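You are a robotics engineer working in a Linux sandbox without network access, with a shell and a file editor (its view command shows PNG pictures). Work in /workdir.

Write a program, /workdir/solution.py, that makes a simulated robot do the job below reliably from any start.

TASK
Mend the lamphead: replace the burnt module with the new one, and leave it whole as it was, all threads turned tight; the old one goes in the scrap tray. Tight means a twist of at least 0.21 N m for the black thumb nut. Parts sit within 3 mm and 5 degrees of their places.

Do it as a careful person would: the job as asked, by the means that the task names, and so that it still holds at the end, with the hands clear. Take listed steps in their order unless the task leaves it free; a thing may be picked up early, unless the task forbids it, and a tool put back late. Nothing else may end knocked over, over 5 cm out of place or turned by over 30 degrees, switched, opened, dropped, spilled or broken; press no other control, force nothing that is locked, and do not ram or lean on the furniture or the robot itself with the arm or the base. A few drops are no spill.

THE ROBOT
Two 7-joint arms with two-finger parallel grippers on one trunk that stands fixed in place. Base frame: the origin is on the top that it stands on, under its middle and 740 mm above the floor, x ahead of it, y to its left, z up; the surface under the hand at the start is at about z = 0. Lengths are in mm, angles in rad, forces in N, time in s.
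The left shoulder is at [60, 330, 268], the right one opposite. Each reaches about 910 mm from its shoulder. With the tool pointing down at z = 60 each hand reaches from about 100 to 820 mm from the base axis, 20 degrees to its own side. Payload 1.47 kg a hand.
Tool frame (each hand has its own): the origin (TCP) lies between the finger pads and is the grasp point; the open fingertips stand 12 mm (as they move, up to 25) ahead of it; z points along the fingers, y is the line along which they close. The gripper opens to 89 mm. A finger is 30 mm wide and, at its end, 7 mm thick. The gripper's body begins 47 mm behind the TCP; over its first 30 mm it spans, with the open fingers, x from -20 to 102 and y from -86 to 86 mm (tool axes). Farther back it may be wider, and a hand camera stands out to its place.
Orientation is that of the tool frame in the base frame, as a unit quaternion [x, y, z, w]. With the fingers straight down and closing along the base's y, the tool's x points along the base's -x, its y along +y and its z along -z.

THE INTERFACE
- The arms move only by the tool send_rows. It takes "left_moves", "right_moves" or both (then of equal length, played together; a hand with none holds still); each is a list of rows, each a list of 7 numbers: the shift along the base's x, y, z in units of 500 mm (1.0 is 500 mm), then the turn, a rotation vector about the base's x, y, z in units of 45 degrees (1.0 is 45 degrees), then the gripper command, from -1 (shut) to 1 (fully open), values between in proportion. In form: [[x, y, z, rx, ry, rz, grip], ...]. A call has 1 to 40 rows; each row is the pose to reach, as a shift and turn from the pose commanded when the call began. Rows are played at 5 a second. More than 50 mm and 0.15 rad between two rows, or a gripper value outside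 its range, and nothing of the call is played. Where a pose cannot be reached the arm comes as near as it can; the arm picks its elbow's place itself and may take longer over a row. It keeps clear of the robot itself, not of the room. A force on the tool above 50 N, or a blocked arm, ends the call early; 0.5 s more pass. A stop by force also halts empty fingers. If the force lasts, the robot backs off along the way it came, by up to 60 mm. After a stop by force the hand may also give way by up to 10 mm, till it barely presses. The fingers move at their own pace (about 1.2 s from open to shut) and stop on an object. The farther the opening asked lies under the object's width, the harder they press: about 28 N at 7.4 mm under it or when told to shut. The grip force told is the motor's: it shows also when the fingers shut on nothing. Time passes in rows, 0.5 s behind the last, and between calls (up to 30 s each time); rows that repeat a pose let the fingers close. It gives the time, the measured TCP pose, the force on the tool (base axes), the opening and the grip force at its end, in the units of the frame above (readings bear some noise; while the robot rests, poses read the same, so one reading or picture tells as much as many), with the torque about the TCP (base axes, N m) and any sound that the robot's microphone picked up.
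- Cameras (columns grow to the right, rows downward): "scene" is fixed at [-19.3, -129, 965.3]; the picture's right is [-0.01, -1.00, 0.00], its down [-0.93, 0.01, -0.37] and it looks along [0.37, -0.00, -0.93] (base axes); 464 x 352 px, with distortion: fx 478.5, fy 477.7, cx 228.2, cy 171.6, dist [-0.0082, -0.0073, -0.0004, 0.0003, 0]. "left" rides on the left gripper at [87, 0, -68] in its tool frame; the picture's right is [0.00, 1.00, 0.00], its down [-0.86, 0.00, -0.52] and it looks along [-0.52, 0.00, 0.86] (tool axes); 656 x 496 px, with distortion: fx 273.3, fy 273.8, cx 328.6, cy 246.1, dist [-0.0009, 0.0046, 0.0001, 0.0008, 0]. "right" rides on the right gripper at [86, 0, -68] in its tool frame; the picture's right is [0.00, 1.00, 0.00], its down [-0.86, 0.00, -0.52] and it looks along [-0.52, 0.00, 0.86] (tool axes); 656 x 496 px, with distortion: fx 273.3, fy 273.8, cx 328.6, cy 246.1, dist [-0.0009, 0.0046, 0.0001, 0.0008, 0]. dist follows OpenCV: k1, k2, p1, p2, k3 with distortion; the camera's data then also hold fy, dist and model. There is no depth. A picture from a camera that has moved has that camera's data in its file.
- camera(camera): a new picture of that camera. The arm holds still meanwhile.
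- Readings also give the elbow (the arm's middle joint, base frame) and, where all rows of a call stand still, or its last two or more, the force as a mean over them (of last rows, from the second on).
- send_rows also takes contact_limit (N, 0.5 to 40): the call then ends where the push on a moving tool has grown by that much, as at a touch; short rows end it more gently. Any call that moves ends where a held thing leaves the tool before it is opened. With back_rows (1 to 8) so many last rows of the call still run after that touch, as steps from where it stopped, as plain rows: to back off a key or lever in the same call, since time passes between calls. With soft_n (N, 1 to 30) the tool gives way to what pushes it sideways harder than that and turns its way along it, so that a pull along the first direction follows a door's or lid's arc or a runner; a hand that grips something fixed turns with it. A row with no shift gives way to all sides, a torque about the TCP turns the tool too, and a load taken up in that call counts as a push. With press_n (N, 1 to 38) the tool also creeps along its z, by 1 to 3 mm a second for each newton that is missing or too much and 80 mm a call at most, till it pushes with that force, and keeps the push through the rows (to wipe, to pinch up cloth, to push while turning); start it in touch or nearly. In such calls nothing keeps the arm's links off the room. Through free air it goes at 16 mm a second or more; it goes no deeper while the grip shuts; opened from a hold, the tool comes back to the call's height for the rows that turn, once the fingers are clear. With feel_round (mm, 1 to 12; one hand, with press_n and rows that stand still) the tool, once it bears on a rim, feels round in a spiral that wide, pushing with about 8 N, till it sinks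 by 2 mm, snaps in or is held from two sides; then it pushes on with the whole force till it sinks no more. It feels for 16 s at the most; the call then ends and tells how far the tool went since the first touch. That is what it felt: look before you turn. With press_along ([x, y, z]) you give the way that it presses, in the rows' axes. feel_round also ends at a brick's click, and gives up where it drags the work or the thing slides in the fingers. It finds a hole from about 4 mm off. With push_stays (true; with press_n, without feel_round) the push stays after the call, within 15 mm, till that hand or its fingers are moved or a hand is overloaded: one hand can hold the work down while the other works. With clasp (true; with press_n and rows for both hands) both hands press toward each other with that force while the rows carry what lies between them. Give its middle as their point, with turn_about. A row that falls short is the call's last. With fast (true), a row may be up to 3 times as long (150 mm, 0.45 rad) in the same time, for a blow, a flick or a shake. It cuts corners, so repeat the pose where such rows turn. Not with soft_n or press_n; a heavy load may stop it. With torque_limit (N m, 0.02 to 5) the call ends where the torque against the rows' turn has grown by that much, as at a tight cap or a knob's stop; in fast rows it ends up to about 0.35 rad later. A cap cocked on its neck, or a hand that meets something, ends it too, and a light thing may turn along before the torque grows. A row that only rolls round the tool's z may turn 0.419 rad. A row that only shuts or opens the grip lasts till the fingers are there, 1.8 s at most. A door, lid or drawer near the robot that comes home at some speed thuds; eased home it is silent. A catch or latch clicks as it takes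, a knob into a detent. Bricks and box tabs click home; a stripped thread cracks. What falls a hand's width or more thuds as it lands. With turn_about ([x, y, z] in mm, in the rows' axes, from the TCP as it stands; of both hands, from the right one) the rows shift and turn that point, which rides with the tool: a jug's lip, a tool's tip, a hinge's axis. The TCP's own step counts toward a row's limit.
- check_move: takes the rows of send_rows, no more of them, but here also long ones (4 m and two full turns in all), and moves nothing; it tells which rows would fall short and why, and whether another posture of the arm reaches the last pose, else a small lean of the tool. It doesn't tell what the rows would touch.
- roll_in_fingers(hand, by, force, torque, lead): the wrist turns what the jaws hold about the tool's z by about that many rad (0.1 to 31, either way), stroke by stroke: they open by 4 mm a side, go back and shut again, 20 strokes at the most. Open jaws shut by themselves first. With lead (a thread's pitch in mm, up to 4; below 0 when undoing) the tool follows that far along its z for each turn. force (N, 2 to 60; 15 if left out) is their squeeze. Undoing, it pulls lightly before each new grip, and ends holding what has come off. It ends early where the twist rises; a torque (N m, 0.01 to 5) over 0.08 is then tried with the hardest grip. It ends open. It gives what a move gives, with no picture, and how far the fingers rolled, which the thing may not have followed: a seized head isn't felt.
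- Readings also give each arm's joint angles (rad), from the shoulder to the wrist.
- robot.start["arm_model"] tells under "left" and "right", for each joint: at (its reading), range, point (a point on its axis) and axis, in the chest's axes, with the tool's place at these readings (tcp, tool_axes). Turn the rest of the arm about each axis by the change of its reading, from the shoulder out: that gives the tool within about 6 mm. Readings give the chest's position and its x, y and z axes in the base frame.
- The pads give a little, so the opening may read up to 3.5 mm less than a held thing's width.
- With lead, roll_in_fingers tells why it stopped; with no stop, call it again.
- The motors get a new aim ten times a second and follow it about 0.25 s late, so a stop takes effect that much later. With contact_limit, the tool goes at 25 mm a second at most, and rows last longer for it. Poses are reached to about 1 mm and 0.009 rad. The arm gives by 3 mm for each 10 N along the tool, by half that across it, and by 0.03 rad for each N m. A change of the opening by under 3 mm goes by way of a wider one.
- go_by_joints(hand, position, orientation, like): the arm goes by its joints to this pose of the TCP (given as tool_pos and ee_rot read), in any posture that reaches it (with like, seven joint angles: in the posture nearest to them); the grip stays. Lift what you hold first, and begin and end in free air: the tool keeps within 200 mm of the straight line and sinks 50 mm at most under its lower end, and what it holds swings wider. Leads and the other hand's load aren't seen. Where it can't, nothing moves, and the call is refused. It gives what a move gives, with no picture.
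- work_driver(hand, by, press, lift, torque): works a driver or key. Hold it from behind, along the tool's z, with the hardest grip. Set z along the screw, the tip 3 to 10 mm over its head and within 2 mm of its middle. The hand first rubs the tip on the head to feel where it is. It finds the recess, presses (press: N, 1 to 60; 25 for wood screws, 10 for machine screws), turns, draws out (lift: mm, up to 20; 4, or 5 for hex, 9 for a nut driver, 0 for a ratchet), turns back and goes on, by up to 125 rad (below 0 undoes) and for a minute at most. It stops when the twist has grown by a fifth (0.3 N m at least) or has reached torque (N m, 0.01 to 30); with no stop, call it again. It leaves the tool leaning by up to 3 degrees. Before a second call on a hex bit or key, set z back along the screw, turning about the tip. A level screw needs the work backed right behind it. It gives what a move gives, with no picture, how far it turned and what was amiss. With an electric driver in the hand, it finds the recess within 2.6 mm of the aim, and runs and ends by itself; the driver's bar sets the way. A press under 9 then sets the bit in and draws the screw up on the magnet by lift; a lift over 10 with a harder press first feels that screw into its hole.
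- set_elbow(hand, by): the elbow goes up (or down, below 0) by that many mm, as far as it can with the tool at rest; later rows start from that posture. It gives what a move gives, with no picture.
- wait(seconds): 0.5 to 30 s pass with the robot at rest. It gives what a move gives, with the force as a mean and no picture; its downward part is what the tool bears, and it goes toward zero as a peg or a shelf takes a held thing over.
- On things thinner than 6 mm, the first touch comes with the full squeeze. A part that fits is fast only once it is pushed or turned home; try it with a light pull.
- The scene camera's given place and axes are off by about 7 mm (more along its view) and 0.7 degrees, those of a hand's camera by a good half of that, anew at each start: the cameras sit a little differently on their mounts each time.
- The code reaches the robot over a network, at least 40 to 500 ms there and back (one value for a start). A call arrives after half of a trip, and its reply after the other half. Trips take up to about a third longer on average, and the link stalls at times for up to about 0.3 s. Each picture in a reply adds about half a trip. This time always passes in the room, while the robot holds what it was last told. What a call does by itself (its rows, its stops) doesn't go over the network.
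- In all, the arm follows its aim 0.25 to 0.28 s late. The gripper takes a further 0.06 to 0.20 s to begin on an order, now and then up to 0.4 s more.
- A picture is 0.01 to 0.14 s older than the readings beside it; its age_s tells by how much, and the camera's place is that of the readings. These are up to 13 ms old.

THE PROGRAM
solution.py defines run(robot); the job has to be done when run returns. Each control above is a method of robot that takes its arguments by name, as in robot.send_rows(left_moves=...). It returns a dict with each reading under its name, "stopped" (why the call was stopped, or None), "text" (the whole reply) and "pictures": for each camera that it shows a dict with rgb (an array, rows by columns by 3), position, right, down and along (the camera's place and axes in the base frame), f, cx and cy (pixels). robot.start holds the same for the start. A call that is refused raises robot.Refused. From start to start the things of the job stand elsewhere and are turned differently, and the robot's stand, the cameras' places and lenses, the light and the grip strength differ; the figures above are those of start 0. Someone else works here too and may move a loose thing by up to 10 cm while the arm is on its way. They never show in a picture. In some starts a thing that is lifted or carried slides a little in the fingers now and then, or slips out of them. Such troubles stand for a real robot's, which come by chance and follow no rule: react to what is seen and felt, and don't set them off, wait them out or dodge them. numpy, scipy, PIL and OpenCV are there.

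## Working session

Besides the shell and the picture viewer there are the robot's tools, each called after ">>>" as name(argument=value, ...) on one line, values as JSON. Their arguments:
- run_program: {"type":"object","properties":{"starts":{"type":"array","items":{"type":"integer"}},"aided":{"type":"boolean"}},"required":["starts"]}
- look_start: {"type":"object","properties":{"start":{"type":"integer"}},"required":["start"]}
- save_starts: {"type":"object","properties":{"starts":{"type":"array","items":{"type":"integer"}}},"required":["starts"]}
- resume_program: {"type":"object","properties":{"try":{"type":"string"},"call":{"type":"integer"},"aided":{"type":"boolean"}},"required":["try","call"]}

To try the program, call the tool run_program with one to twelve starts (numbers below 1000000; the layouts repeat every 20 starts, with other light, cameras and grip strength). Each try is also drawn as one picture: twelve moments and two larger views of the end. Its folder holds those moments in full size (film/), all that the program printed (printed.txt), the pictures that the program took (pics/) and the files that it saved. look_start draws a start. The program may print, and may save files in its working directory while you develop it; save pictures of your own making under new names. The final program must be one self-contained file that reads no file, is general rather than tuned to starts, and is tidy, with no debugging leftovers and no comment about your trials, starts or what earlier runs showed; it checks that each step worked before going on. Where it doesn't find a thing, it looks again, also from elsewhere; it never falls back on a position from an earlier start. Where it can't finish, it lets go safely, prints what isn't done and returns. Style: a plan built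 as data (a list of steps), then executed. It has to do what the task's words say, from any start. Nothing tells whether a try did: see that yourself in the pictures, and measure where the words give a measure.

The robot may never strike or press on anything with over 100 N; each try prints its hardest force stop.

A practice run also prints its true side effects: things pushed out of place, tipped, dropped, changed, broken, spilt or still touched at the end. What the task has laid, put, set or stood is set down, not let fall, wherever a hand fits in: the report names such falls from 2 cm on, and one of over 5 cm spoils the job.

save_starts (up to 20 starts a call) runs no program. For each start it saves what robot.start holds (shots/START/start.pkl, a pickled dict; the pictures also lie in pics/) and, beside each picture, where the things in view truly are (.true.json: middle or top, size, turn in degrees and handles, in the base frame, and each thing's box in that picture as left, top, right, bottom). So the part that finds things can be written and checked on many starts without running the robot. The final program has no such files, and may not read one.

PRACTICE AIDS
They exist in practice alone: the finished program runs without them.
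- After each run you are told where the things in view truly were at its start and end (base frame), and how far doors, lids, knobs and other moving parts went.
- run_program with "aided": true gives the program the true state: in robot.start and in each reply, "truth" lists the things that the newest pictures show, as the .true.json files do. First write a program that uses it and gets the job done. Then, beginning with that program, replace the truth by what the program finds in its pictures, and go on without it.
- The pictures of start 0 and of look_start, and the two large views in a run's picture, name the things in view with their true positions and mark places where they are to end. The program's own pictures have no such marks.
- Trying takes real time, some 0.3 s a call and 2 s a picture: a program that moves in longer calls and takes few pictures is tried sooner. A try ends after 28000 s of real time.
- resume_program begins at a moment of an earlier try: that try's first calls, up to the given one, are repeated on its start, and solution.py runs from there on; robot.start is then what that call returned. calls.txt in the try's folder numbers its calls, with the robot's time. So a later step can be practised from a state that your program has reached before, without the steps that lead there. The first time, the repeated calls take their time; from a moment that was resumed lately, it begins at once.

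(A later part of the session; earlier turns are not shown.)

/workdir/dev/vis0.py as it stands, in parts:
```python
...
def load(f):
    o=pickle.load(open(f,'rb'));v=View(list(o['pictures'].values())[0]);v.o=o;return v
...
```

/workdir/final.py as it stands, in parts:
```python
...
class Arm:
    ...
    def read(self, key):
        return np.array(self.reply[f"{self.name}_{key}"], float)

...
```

>>> run_program(starts=[0,1,2,3,5,7,9,12], aided=true)

```text
start 0: the program ran to its end; ended at 961 s after 268 calls; force stops 1, the hardest at 60 N; side effects: ch nut1 on the floor; picture: runs/021_start0/film.png
truly, at the start (base frame, mm): module middle [300.0, -156.0, 51.0], turned -90.0 degrees; module middle [300.0, -200.0, 51.0], turned -90.0 degrees; module middle [430.0, -311.0, 6.0], turned -161.0 degrees; reflector block middle [300.0, -200.0, 64.0], turned -90.0 degrees; lens plate middle [300.0, -200.0, 77.0], turned -90.0 degrees; lamp hood middle [300.0, -200.0, 84.0], turned -90.0 degrees; black thumb nut middle [300.0, -120.0, 99.0], turned -90.0 degrees; black thumb nut middle [300.0, -280.0, 99.0], turned -90.0 degrees; burnt module middle [300.0, -244.0, 51.0], turned -90.0 degrees; scrap top [420.0, 70.0, 4.0], turned -90.0 degrees; scrap tray middle [420.0, 70.0, 15.0], turned -90.0 degrees; lamphead leaflet middle [616.0, -259.0, 133.0], turned -93.0 degrees
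truly, at the end (base frame, mm): module middle [300.0, -156.0, 51.0], turned -90.0 degrees; module middle [300.0, -200.0, 51.0], turned -90.0 degrees; module middle [430.0, -311.0, 6.0], turned -161.0 degrees; reflector block middle [300.0, -200.0, 64.0], turned -90.0 degrees; lens plate middle [300.0, -200.0, 77.0], turned -90.0 degrees; lamp hood middle [300.0, -200.0, 85.0], turned -90.0 degrees; black thumb nut middle [421.0, -60.0, 9.0], turned 75.0 degrees; burnt module middle [300.0, -244.0, 51.0], turned -90.0 degrees; scrap top [420.0, 70.0, 4.0], turned -90.0 degrees; lamphead leaflet middle [616.0, -259.0, 133.0], turned -93.0 degrees; scrap tray middle [420.0, 70.0, 15.0], turned -90.0 degrees; strap clamp middle [379.0, 745.0, 5.0], turned 0.0 degrees; brass thumb nut middle [280.0, 790.0, 9.0], turned -90.0 degrees; strap clamp middle [379.0, 800.0, 5.0], turned 0.0 degrees
[532] DROP second nut (359.1,-249.8,108.4 y-164.8 l0.1,-0.2)
[536] unscrew the second nut: the second nut slipped out of the fingers
[726] unscrew the second nut: the second nut does not come off (it turns too hard, or the strokes slip, at about 0.22 N m)
[731] free the hands: the right hand is caught and cannot rise
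[778] unscrew the second nut: the second nut does not come off (it turns too hard, or the strokes slip, at about 0.25 N m)
[783] free the hands: the right hand is caught and cannot rise
Not done: unscrew the second nut; take the hood off; take the lens plate off; take the reflector off; tell which module is burnt; put the burnt module in the scrap tray; set the new module in; put the reflector back; put the lens plate back; put the hood back; screw the first nut on; screw the second nut on; check that the first nut is tight; check that the second nut is tight; look the lamphead over; move the hands clear

start 1: the program ran to its end; ended at 934 s after 279 calls; force stops 1, the hardest at 56 N; side effects: ch nut1 on the floor; picture: runs/021_start1/film.png
truly, at the start (base frame, mm): module middle [200.0, -6.0, 51.0], turned -90.0 degrees; module middle [200.0, -50.0, 51.0], turned -90.0 degrees; module middle [162.0, -257.0, 6.0], turned 21.0 degrees; reflector block middle [200.0, -50.0, 64.0], turned -90.0 degrees; lens plate middle [200.0, -50.0, 77.0], turned -90.0 degrees; lamp hood middle [200.0, -50.0, 84.0], turned -90.0 degrees; black thumb nut middle [200.0, 30.0, 99.0], turned -90.0 degrees; black thumb nut middle [200.0, -130.0, 99.0], turned -90.0 degrees; burnt module middle [200.0, -94.0, 51.0], turned -90.0 degrees; scrap top [320.0, 220.0, 4.0], turned -90.0 degrees; lamphead leaflet middle [404.0, -137.0, 133.0], turned -86.0 degrees; scrap tray middle [320.0, 220.0, 15.0], turned -90.0 degrees
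truly, at the end (base frame, mm): module middle [200.0, -6.0, 51.0], turned -90.0 degrees; module middle [200.0, -50.0, 51.0], turned -90.0 degrees; module middle [162.0, -257.0, 6.0], turned 21.0 degrees; reflector block middle [200.0, -50.0, 64.0], turned -90.0 degrees; lens plate middle [200.0, -50.0, 77.0], turned -90.0 degrees; lamp hood middle [200.0, -50.0, 85.0], turned -90.0 degrees; black thumb nut middle [389.0, -501.0, 9.0], turned 165.0 degrees; burnt module middle [200.0, -94.0, 51.0], turned -90.0 degrees; scrap top [320.0, 220.0, 4.0], turned -90.0 degrees; lamphead leaflet middle [404.0, -137.0, 133.0], turned -86.0 degrees; scrap tray middle [320.0, 220.0, 15.0], turned -90.0 degrees
[567] DROP second nut (218.3,-157.3,121.9 y-133.5 l0.0,0.1)
[570] unscrew the second nut: the second nut slipped out of the fingers
[706] unscrew the second nut: the second nut does not come off (it turns too hard, or the strokes slip, at about 0.30 N m)
[711] free the hands: the right hand is caught and cannot rise
[760] unscrew the second nut: the second nut does not come off (it turns too hard, or the strokes slip, at about 0.29 N m)
[765] free the hands: the right hand is caught and cannot rise
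Not done: unscrew the second nut; take the hood off; take the lens plate off; take the reflector off; tell which module is burnt; put the burnt module in the scrap tray; set the new module in; put the reflector back; put the lens plate back; put the hood back; screw the first nut on; screw the second nut on; check that the first nut is tight; check that the second nut is tight; look the lamphead over; move the hands clear

start 2: the program ran to its end; ended at 815 s after 252 calls; force stops 0; side effects: ch burnt was dropped, not set down; picture: runs/021_start2/film.png
truly, at the start (base frame, mm): module middle [250.0, 144.0, 51.0], turned -90.0 degrees; module middle [250.0, 100.0, 51.0], turned -90.0 degrees; module middle [352.0, -165.0, 6.0], turned 109.0 degrees; reflector block middle [250.0, 100.0, 64.0], turned -90.0 degrees; lens plate middle [250.0, 100.0, 77.0], turned -90.0 degrees; lamp hood middle [250.0, 100.0, 84.0], turned -90.0 degrees; black thumb nut middle [250.0, 180.0, 99.0], turned -90.0 degrees; black thumb nut middle [250.0, 20.0, 99.0], turned -90.0 degrees; burnt module middle [250.0, 56.0, 51.0], turned -90.0 degrees; scrap top [366.0, 32.0, 4.0], turned -112.0 degrees; lamphead leaflet middle [570.0, 45.0, 133.0], turned -94.0 degrees; scrap tray middle [366.0, 32.0, 15.0], turned -112.0 degrees
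truly, at the end (base frame, mm): module middle [250.0, 144.0, 51.0], turned -90.0 degrees; module middle [250.0, 100.0, 51.0], turned -90.0 degrees; module middle [352.0, -165.0, 6.0], turned 109.0 degrees; reflector block middle [262.0, -119.0, 6.0], turned -150.0 degrees; lens plate middle [321.0, 480.0, 7.0], turned -121.0 degrees; lamp hood middle [479.0, 480.0, 6.0], turned -90.0 degrees; black thumb nut middle [383.0, 180.0, 9.0], turned 120.0 degrees; black thumb nut middle [338.0, 149.0, 9.0], turned 8.0 degrees; burnt module middle [321.0, 99.0, 16.0], turned 39.0 degrees; scrap top [374.0, 29.0, 4.0], turned -110.0 degrees
[561] DROP second nut (311.9,79.2,107.1 y122.8 l0.1,0.1)
[565] unscrew the second nut: the second nut slipped out of the fingers
[725] DROP burnt module (308.7,52.5,90.3 y-89.6 l-0.3,0.0)
[729] put the burnt module in the scrap tray: the burnt module slipped out of the fingers
[802] put the burnt module in the scrap tray: neither hand can get at the burnt module
Not done: put the burnt module in the scrap tray; set the new module in; put the reflector back; put the lens plate back; put the hood back; screw the first nut on; screw the second nut on; check that the first nut is tight; check that the second nut is tight; look the lamphead over; move the hands clear

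start 3: the program ran to its end; ended at 1710 s after 741 calls; force stops 0; side effects: none; picture: runs/021_start3/film.png
truly, at the start (base frame, mm): module middle [300.0, 94.0, 51.0], turned -90.0 degrees; module middle [300.0, 50.0, 51.0], turned -90.0 degrees; module middle [240.0, -145.0, 6.0], turned 31.0 degrees; reflector block middle [300.0, 50.0, 64.0], turned -90.0 degrees; lens plate middle [300.0, 50.0, 77.0], turned -90.0 degrees; lamp hood middle [300.0, 50.0, 84.0], turned -90.0 degrees; black thumb nut middle [300.0, 130.0, 99.0], turned -90.0 degrees; black thumb nut middle [300.0, -30.0, 99.0], turned -90.0 degrees; burnt module middle [300.0, 6.0, 51.0], turned -90.0 degrees; scrap top [403.0, 12.0, 4.0], turned 96.0 degrees; lamphead leaflet middle [579.0, 64.0, 133.0], turned -90.0 degrees; scrap tray middle [403.0, 12.0, 15.0], turned 96.0 degrees
truly, at the end (base frame, mm): module middle [300.0, 94.0, 51.0], turned -90.0 degrees; module middle [300.0, 50.0, 51.0], turned -90.0 degrees; module middle [240.0, -145.0, 6.0], turned 31.0 degrees; reflector block middle [299.0, 501.0, 6.0], turned -120.0 degrees; lens plate middle [339.0, -179.0, 7.0], turned -150.0 degrees; lamp hood middle [379.0, 320.0, 6.0], turned -90.0 degrees; black thumb nut middle [180.0, -41.0, 9.0], turned 73.0 degrees; black thumb nut middle [231.0, 51.0, 9.0], turned -9.0 degrees; burnt module middle [340.0, 8.0, 24.0], turned -85.0 degrees; scrap top [405.0, 12.0, 4.0], turned 96.0 degrees
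[559] DROP second nut (199.2,20.9,60.5 y123.5 l0.1,0.1)
[562] unscrew the second nut: the second nut slipped out of the fingers
[700] DROP burnt module (344.9,9.1,75.5 y-83.7 l-0.2,0.3)
[703] put the burnt module in the scrap tray: the burnt module slipped out of the fingers
[891] put the burnt module in the scrap tray: the fingers shut to 0 mm, not on the burnt module
Not done: put the burnt module in the scrap tray; set the new module in; put the reflector back; put the lens plate back; put the hood back; screw the first nut on; screw the second nut on; check that the first nut is tight; check that the second nut is tight; look the lamphead over; move the hands clear

start 5: the program ran to its end; ended at 2063 s after 963 calls; force stops 0; side effects: none; picture: runs/021_start5/film.png
truly, at the start (base frame, mm): module middle [200.0, -106.0, 51.0], turned -90.0 degrees; module middle [200.0, -150.0, 51.0], turned -90.0 degrees; module middle [260.0, -400.0, 6.0], turned 8.0 degrees; reflector block middle [200.0, -150.0, 64.0], turned -90.0 degrees; lens plate middle [200.0, -150.0, 77.0], turned -90.0 degrees; lamp hood middle [200.0, -150.0, 84.0], turned -90.0 degrees; black thumb nut middle [200.0, -70.0, 99.0], turned -90.0 degrees; black thumb nut middle [200.0, -230.0, 99.0], turned -90.0 degrees; burnt module middle [200.0, -194.0, 51.0], turned -90.0 degrees; scrap top [320.0, 120.0, 4.0], turned -90.0 degrees; lamphead leaflet middle [485.0, -228.0, 133.0], turned -85.0 degrees; scrap tray middle [320.0, 120.0, 15.0], turned -90.0 degrees
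truly, at the end (base frame, mm): module middle [200.0, -106.0, 51.0], turned -90.0 degrees; module middle [200.0, -150.0, 51.0], turned -90.0 degrees; module middle [200.0, -194.0, 51.0], turned 180.0 degrees; reflector block middle [200.0, -149.0, 64.0], turned -90.0 degrees; lens plate middle [200.0, -150.0, 77.0], turned -90.0 degrees; lamp hood middle [200.0, -149.0, 85.0], turned -90.0 degrees; black thumb nut middle [283.0, -627.0, 12.0], turned 135.0 degrees; black thumb nut middle [200.0, -494.0, 9.0], turned 108.0 degrees; burnt module middle [321.0, 120.0, 10.0], turned 138.0 degrees; scrap top [320.0, 120.0, 4.0], turned -90.0 degrees; strap clamp middle [279.0, 795.0, 5.0], turned 0.0 degrees
[586] DROP second nut (200.7,-490.5,37.2 y149.7 l0.0,-0.1)
[589] unscrew the second nut: the second nut slipped out of the fingers
[762] DROP burnt module (333.8,-27.9,54.3 y-99.2 l0.1,-0.1)
[765] put the burnt module in the scrap tray: the burnt module slipped out of the fingers
[858] DROP new module (301.9,-324.0,36.9 y-28.7 l-0.1,0.1)
[862] set the new module in: the new module slipped out of the fingers
[974] put the reflector back: the right hand fell short of its goal
[1224] DROP first nut (307.5,-335.5,33.2 y-175.7 l-0.0,0.5)
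[1227] screw the first nut on: the first nut slipped out of the fingers
[1355] screw the first nut on: the first nut is nowhere to be seen
Not done: screw the first nut on; screw the second nut on; check that the first nut is tight; check that the second nut is tight; look the lamphead over; move the hands clear

start 7: the program ran to its end; ended at 936 s after 252 calls; force stops 1, the hardest at 60 N; side effects: ch nut1 on the floor; picture: runs/021_start7/film.png
truly, at the start (base frame, mm): module middle [200.0, -6.0, 51.0], turned -90.0 degrees; module middle [200.0, -50.0, 51.0], turned -90.0 degrees; module middle [260.0, -264.0, 6.0], turned -67.0 degrees; reflector block middle [200.0, -50.0, 64.0], turned -90.0 degrees; lens plate middle [200.0, -50.0, 77.0], turned -90.0 degrees; lamp hood middle [200.0, -50.0, 84.0], turned -90.0 degrees; black thumb nut middle [200.0, 30.0, 99.0], turned -90.0 degrees; black thumb nut middle [200.0, -130.0, 99.0], turned -90.0 degrees; burnt module middle [200.0, -94.0, 51.0], turned -90.0 degrees; scrap top [320.0, 220.0, 4.0], turned -90.0 degrees; lamphead leaflet middle [499.0, -95.0, 133.0], turned -77.0 degrees; scrap tray middle [320.0, 220.0, 15.0], turned -90.0 degrees
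truly, at the end (base frame, mm): module middle [200.0, -6.0, 51.0], turned -90.0 degrees; module middle [200.0, -50.0, 51.0], turned -90.0 degrees; module middle [260.0, -264.0, 6.0], turned -67.0 degrees; reflector block middle [200.0, -50.0, 64.0], turned -90.0 degrees; lens plate middle [200.0, -50.0, 77.0], turned -90.0 degrees; lamp hood middle [200.0, -50.0, 85.0], turned -90.0 degrees; black thumb nut middle [319.0, -41.0, 9.0], turned -75.0 degrees; burnt module middle [200.0, -94.0, 51.0], turned -90.0 degrees; scrap top [320.0, 220.0, 4.0], turned -90.0 degrees; lamphead leaflet middle [499.0, -95.0, 133.0], turned -77.0 degrees; scrap tray middle [320.0, 220.0, 15.0], turned -90.0 degrees
[576] DROP second nut (280.4,-177.3,93.0 y-135.4 l0.2,-0.1)
[579] unscrew the second nut: the second nut slipped out of the fingers
[671] unscrew the second nut: the second nut does not come off (it turns too hard, or the strokes slip, at about 0.28 N m)
[677] free the hands: the right hand is caught and cannot rise
[727] unscrew the second nut: the second nut does not come off (it turns too hard, or the strokes slip, at about 0.28 N m)
[733] free the hands: the right hand is caught and cannot rise
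Not done: unscrew the second nut; take the hood off; take the lens plate off; take the reflector off; tell which module is burnt; put the burnt module in the scrap tray; set the new module in; put the reflector back; put the lens plate back; put the hood back; screw the first nut on; screw the second nut on; check that the first nut is tight; check that the second nut is tight; look the lamphead over; move the hands clear

start 9: the program ran to its end; ended at 1035 s after 269 calls; force stops 1, the hardest at 56 N; side effects: ch nut1 on the floor; picture: runs/021_start9/film.png
truly, at the start (base frame, mm): module middle [300.0, -156.0, 51.0], turned -90.0 degrees; module middle [300.0, -200.0, 51.0], turned -90.0 degrees; module middle [149.0, -214.0, 6.0], turned -124.0 degrees; reflector block middle [300.0, -200.0, 64.0], turned -90.0 degrees; lens plate middle [300.0, -200.0, 77.0], turned -90.0 degrees; lamp hood middle [300.0, -200.0, 84.0], turned -90.0 degrees; black thumb nut middle [300.0, -120.0, 99.0], turned -90.0 degrees; black thumb nut middle [300.0, -280.0, 99.0], turned -90.0 degrees; burnt module middle [300.0, -244.0, 51.0], turned -90.0 degrees; scrap top [420.0, 70.0, 4.0], turned -90.0 degrees; lamphead leaflet middle [556.0, -304.0, 133.0], turned -86.0 degrees; scrap tray middle [420.0, 70.0, 15.0], turned -90.0 degrees
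truly, at the end (base frame, mm): module middle [300.0, -156.0, 51.0], turned -90.0 degrees; module middle [300.0, -200.0, 51.0], turned -90.0 degrees; module middle [149.0, -214.0, 6.0], turned -123.0 degrees; reflector block middle [300.0, -200.0, 64.0], turned -90.0 degrees; lens plate middle [300.0, -200.0, 77.0], turned -90.0 degrees; lamp hood middle [300.0, -200.0, 85.0], turned -90.0 degrees; black thumb nut middle [181.0, 40.0, 9.0], turned 106.0 degrees; burnt module middle [300.0, -244.0, 51.0], turned -90.0 degrees; scrap top [420.0, 70.0, 4.0], turned -90.0 degrees; lamphead leaflet middle [556.0, -304.0, 133.0], turned -86.0 degrees; scrap tray middle [420.0, 70.0, 15.0], turned -90.0 degrees; strap clamp middle [379.0, 745.0, 5.0], turned 0.0 degrees; brass thumb nut middle [280.0, 790.0, 9.0], turned -90.0 degrees; strap clamp middle [379.0, 800.0, 5.0], turned 0.0 degrees
[587] DROP second nut (246.4,-208.5,109.2 y-160.8 l0.0,0.1)
[591] unscrew the second nut: the second nut slipped out of the fingers
[752] unscrew the second nut: the second nut does not come off (it turns too hard, or the strokes slip, at about 0.25 N m)
[759] free the hands: the right hand is caught and cannot rise
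[817] unscrew the second nut: the second nut does not come off (it turns too hard, or the strokes slip, at about 0.25 N m)
[824] free the hands: the right hand is caught and cannot rise
Not done: unscrew the second nut; take the hood off; take the lens plate off; take the reflector off; tell which module is burnt; put the burnt module in the scrap tray; set the new module in; put the reflector back; put the lens plate back; put the hood back; screw the first nut on; screw the second nut on; check that the first nut is tight; check that the second nut is tight; look the lamphead over; move the hands clear

start 12: the program ran to its end; ended at 897 s after 244 calls; force stops 2, the hardest at 57 N; side effects: ch nut1 on the floor; picture: runs/021_start12/film.png
truly, at the start (base frame, mm): module middle [300.0, -56.0, 51.0], turned -90.0 degrees; module middle [300.0, -100.0, 51.0], turned -90.0 degrees; module middle [446.0, -295.0, 6.0], turned 158.0 degrees; reflector block middle [300.0, -100.0, 64.0], turned -90.0 degrees; lens plate middle [300.0, -100.0, 77.0], turned -90.0 degrees; lamp hood middle [300.0, -100.0, 84.0], turned -90.0 degrees; black thumb nut middle [300.0, -20.0, 99.0], turned -90.0 degrees; black thumb nut middle [300.0, -180.0, 99.0], turned -90.0 degrees; burnt module middle [300.0, -144.0, 51.0], turned -90.0 degrees; scrap top [420.0, 170.0, 4.0], turned -90.0 degrees; lamphead leaflet middle [605.0, -175.0, 133.0], turned -83.0 degrees; scrap tray middle [420.0, 170.0, 15.0], turned -90.0 degrees
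truly, at the end (base frame, mm): module middle [300.0, -56.0, 51.0], turned -90.0 degrees; module middle [300.0, -100.0, 51.0], turned -90.0 degrees; module middle [446.0, -295.0, 6.0], turned 158.0 degrees; reflector block middle [300.0, -100.0, 64.0], turned -90.0 degrees; lens plate middle [300.0, -100.0, 77.0], turned -90.0 degrees; lamp hood middle [300.0, -100.0, 85.0], turned -90.0 degrees; black thumb nut middle [181.0, 20.0, 9.0], turned -77.0 degrees; burnt module middle [300.0, -144.0, 51.0], turned -90.0 degrees; scrap top [420.0, 170.0, 4.0], turned -90.0 degrees; lamphead leaflet middle [605.0, -175.0, 133.0], turned -83.0 degrees; scrap tray middle [420.0, 170.0, 15.0], turned -90.0 degrees
[572] DROP second nut (251.2,-164.8,121.8 y-144.7 l0.1,-0.0)
[575] unscrew the second nut: the second nut slipped out of the fingers
[697] unscrew the second nut: the second nut does not come off (it turns too hard, or the strokes slip, at about 0.28 N m)
[703] free the hands: the right hand is caught and cannot rise
[754] unscrew the second nut: the second nut does not come off (it turns too hard, or the strokes slip, at about 0.28 N m)
[760] free the hands: the right hand is caught and cannot rise
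Not done: unscrew the second nut; take the hood off; take the lens plate off; take the reflector off; tell which module is burnt; put the burnt module in the scrap tray; set the new module in; put the reflector back; put the lens plate back; put the hood back; screw the first nut on; screw the second nut on; check that the first nut is tight; check that the second nut is tight; look the lamphead over; move the hands clear
```

```bash
cd /workdir; cat > dev/slides.py <<'E'
import re,glob,sys,pickle,numpy as np,collections
H={'first nut':('black thumb nut',9),'second nut':('black thumb nut',9),'hood':('lamp hood',5.5),'lens plate':('lens plate',7),'reflector':('reflector block',6),'new module':('module',6),'burnt module':('burnt module',6)}
allr=collections.defaultdict(list)
for d in sorted(sum([glob.glob(f'/workdir/runs/{r}_start*') for r in sys.argv[1:]],[])):
    out=[]
    for f in sorted(glob.glob(d+'/v*.pkl')):
        v=pickle.load(open(f,'rb'))
        if not v.get('load') or not v.get('truth') or v['load'] not in H or 'hand' not in v: continue
        n,h=H[v['load']];p=(v['hand']@v['hold'])[:3,3]+(0,0,h)
        T=[t for t in v['truth'] if t['name']==n]
        if not T: continue
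        t=min(T,key=lambda t:np.linalg.norm(np.array(t['centre'])-p)); dz=p[2]-t['centre'][2]
        if dz>2 and np.linalg.norm(np.array(t['centre'])-p)<30: out.append(f"{v['load'].split()[0]}:{dz:.0f}"); allr[n].append(round(dz))
    L=open(d+'/log.txt').read()
    for m in re.finditer(r'unscrew the \w+ nut\n(.*?)=====',L,re.S):
        t=re.findall(r'move \w+ \([-\d.]+,[-\d.]+,[\d.]+ .*changed by as much.*@\([-\d.]+,[-\d.]+,([\d.]+)',m[1])
        if t and 31<float(t[-1])<60: out.append(f"nutdown:{float(t[-1])-27.5:.0f}"); allr['nutdown'].append(round(float(t[-1])-27.5))
    out+=['SLIP '+x for x in re.findall(r'!!!!! .*? the ([a-z ]+) slipped',L)]
    print(d.split('/')[-1],*out,end=' || ')
print();[print(k,sorted(v)) for k,v in allr.items()]
E
python3 dev/slides.py 015 016 017 018
```

```text
015_start1 || 015_start12 || 015_start16 || 015_start19 || 015_start2 || 015_start3 || 015_start4 || 015_start5 || 015_start6 || 015_start7 || 015_start8 || 015_start9 || 016_start1 || 016_start12 || 016_start16 burnt:4 SLIP hood off the hood || 016_start19 lens:4 reflector:5 || 016_start2 SLIP hood off the hood SLIP lens plate off the lens plate || 016_start3 || 016_start4 hood:6 lens:4 lens:6 lens:5 SLIP hood off the hood SLIP lens plate back the lens plate || 016_start5 || 016_start6 || 016_start7 || 016_start8 || 016_start9 || 017_start0 new:3 lens:6 || 017_start1 hood:10 lens:3 || 017_start16 SLIP hood back the hood || 017_start19 hood:3 || 017_start2 lens:8 reflector:16 || 017_start4 hood:5 SLIP new module in the new module || 017_start5 || 017_start6 || 017_start7 lens:12 burnt:4 burnt:5 burnt:5 burnt:5 new:4 new:6 || 017_start8 || 018_start1 SLIP hood back the hood || 018_start10 hood:6 hood:4 SLIP lens plate back the lens plate || 018_start11 || 018_start13 || 018_start14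 hood:7 burnt:2 reflector:5 lens:4 || 018_start15 || 018_start16 || 018_start17 || 018_start18 || 018_start4 hood:11 || 
burnt module [2, 4, 4, 5, 5, 5]
lens plate [3, 4, 4, 4, 5, 6, 6, 8, 12]
reflector block [5, 5, 16]
lamp hood [3, 4, 5, 6, 6, 7, 10, 11]
module [3, 4, 6]
```

```bash
cd /workdir; ls; ls src dev; wc src/*; cat dev/build.sh; cat dev/sub.py
```

```text
__pycache__
dev
final.py
pics
runs
shots
solution.py
src
start0
dev:
bare.pkl
build.sh
cal0.py
col.py
core0.py
debug.py
kin.py
lg.sh
lib0.py
lib1.py
m.png
m2.png
meas.py
mont.py
ortho.py
scenes0.png
scenes1.png
slides.py
src_016
src_020
sub.py
summ.py
t1.py
t10.py
t11.py
t12.py
t2.py
t3.py
t4.py
t5.py
t6.py
t7.py
t8.py
t9.py
vis0.py
vt.py
x_drop.py
x_turn.py

src:
a_geometry.py
b_vision.py
c_arm.py
d_bench.py
e_job.py
  187  1070  7152 src/a_geometry.py
  264  1756 13074 src/b_vision.py
  179   896  8116 src/c_arm.py
  189  1340 10714 src/d_bench.py
  642  3625 31798 src/e_job.py
 1461  8687 70854 total
#!/bin/bash
cd /workdir
cat src/a_geometry.py src/b_vision.py src/c_arm.py src/d_bench.py src/e_job.py > final.py
if [ "$1" = final ]; then cp final.py solution.py; else cat final.py dev/debug.py $1 > solution.py; fi
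python3 -m py_compile solution.py && wc -l solution.py
def sub(path,a,b,count=1):
    s=open(path).read(); assert a in s,(path,a); open(path,'w').write(s.replace(a,b,count))
G,V,A,B,J,D=['/workdir/'+p for p in ('src/a_geometry.py','src/b_vision.py','src/c_arm.py','src/d_bench.py','src/e_job.py','dev/debug.py')]
def cut(path,a,b,new):
    s=open(path).read(); i=s.index(a); j=s.index(b,i) if b else len(s); open(path,'w').write(s[:i]+new+s[j:])
```

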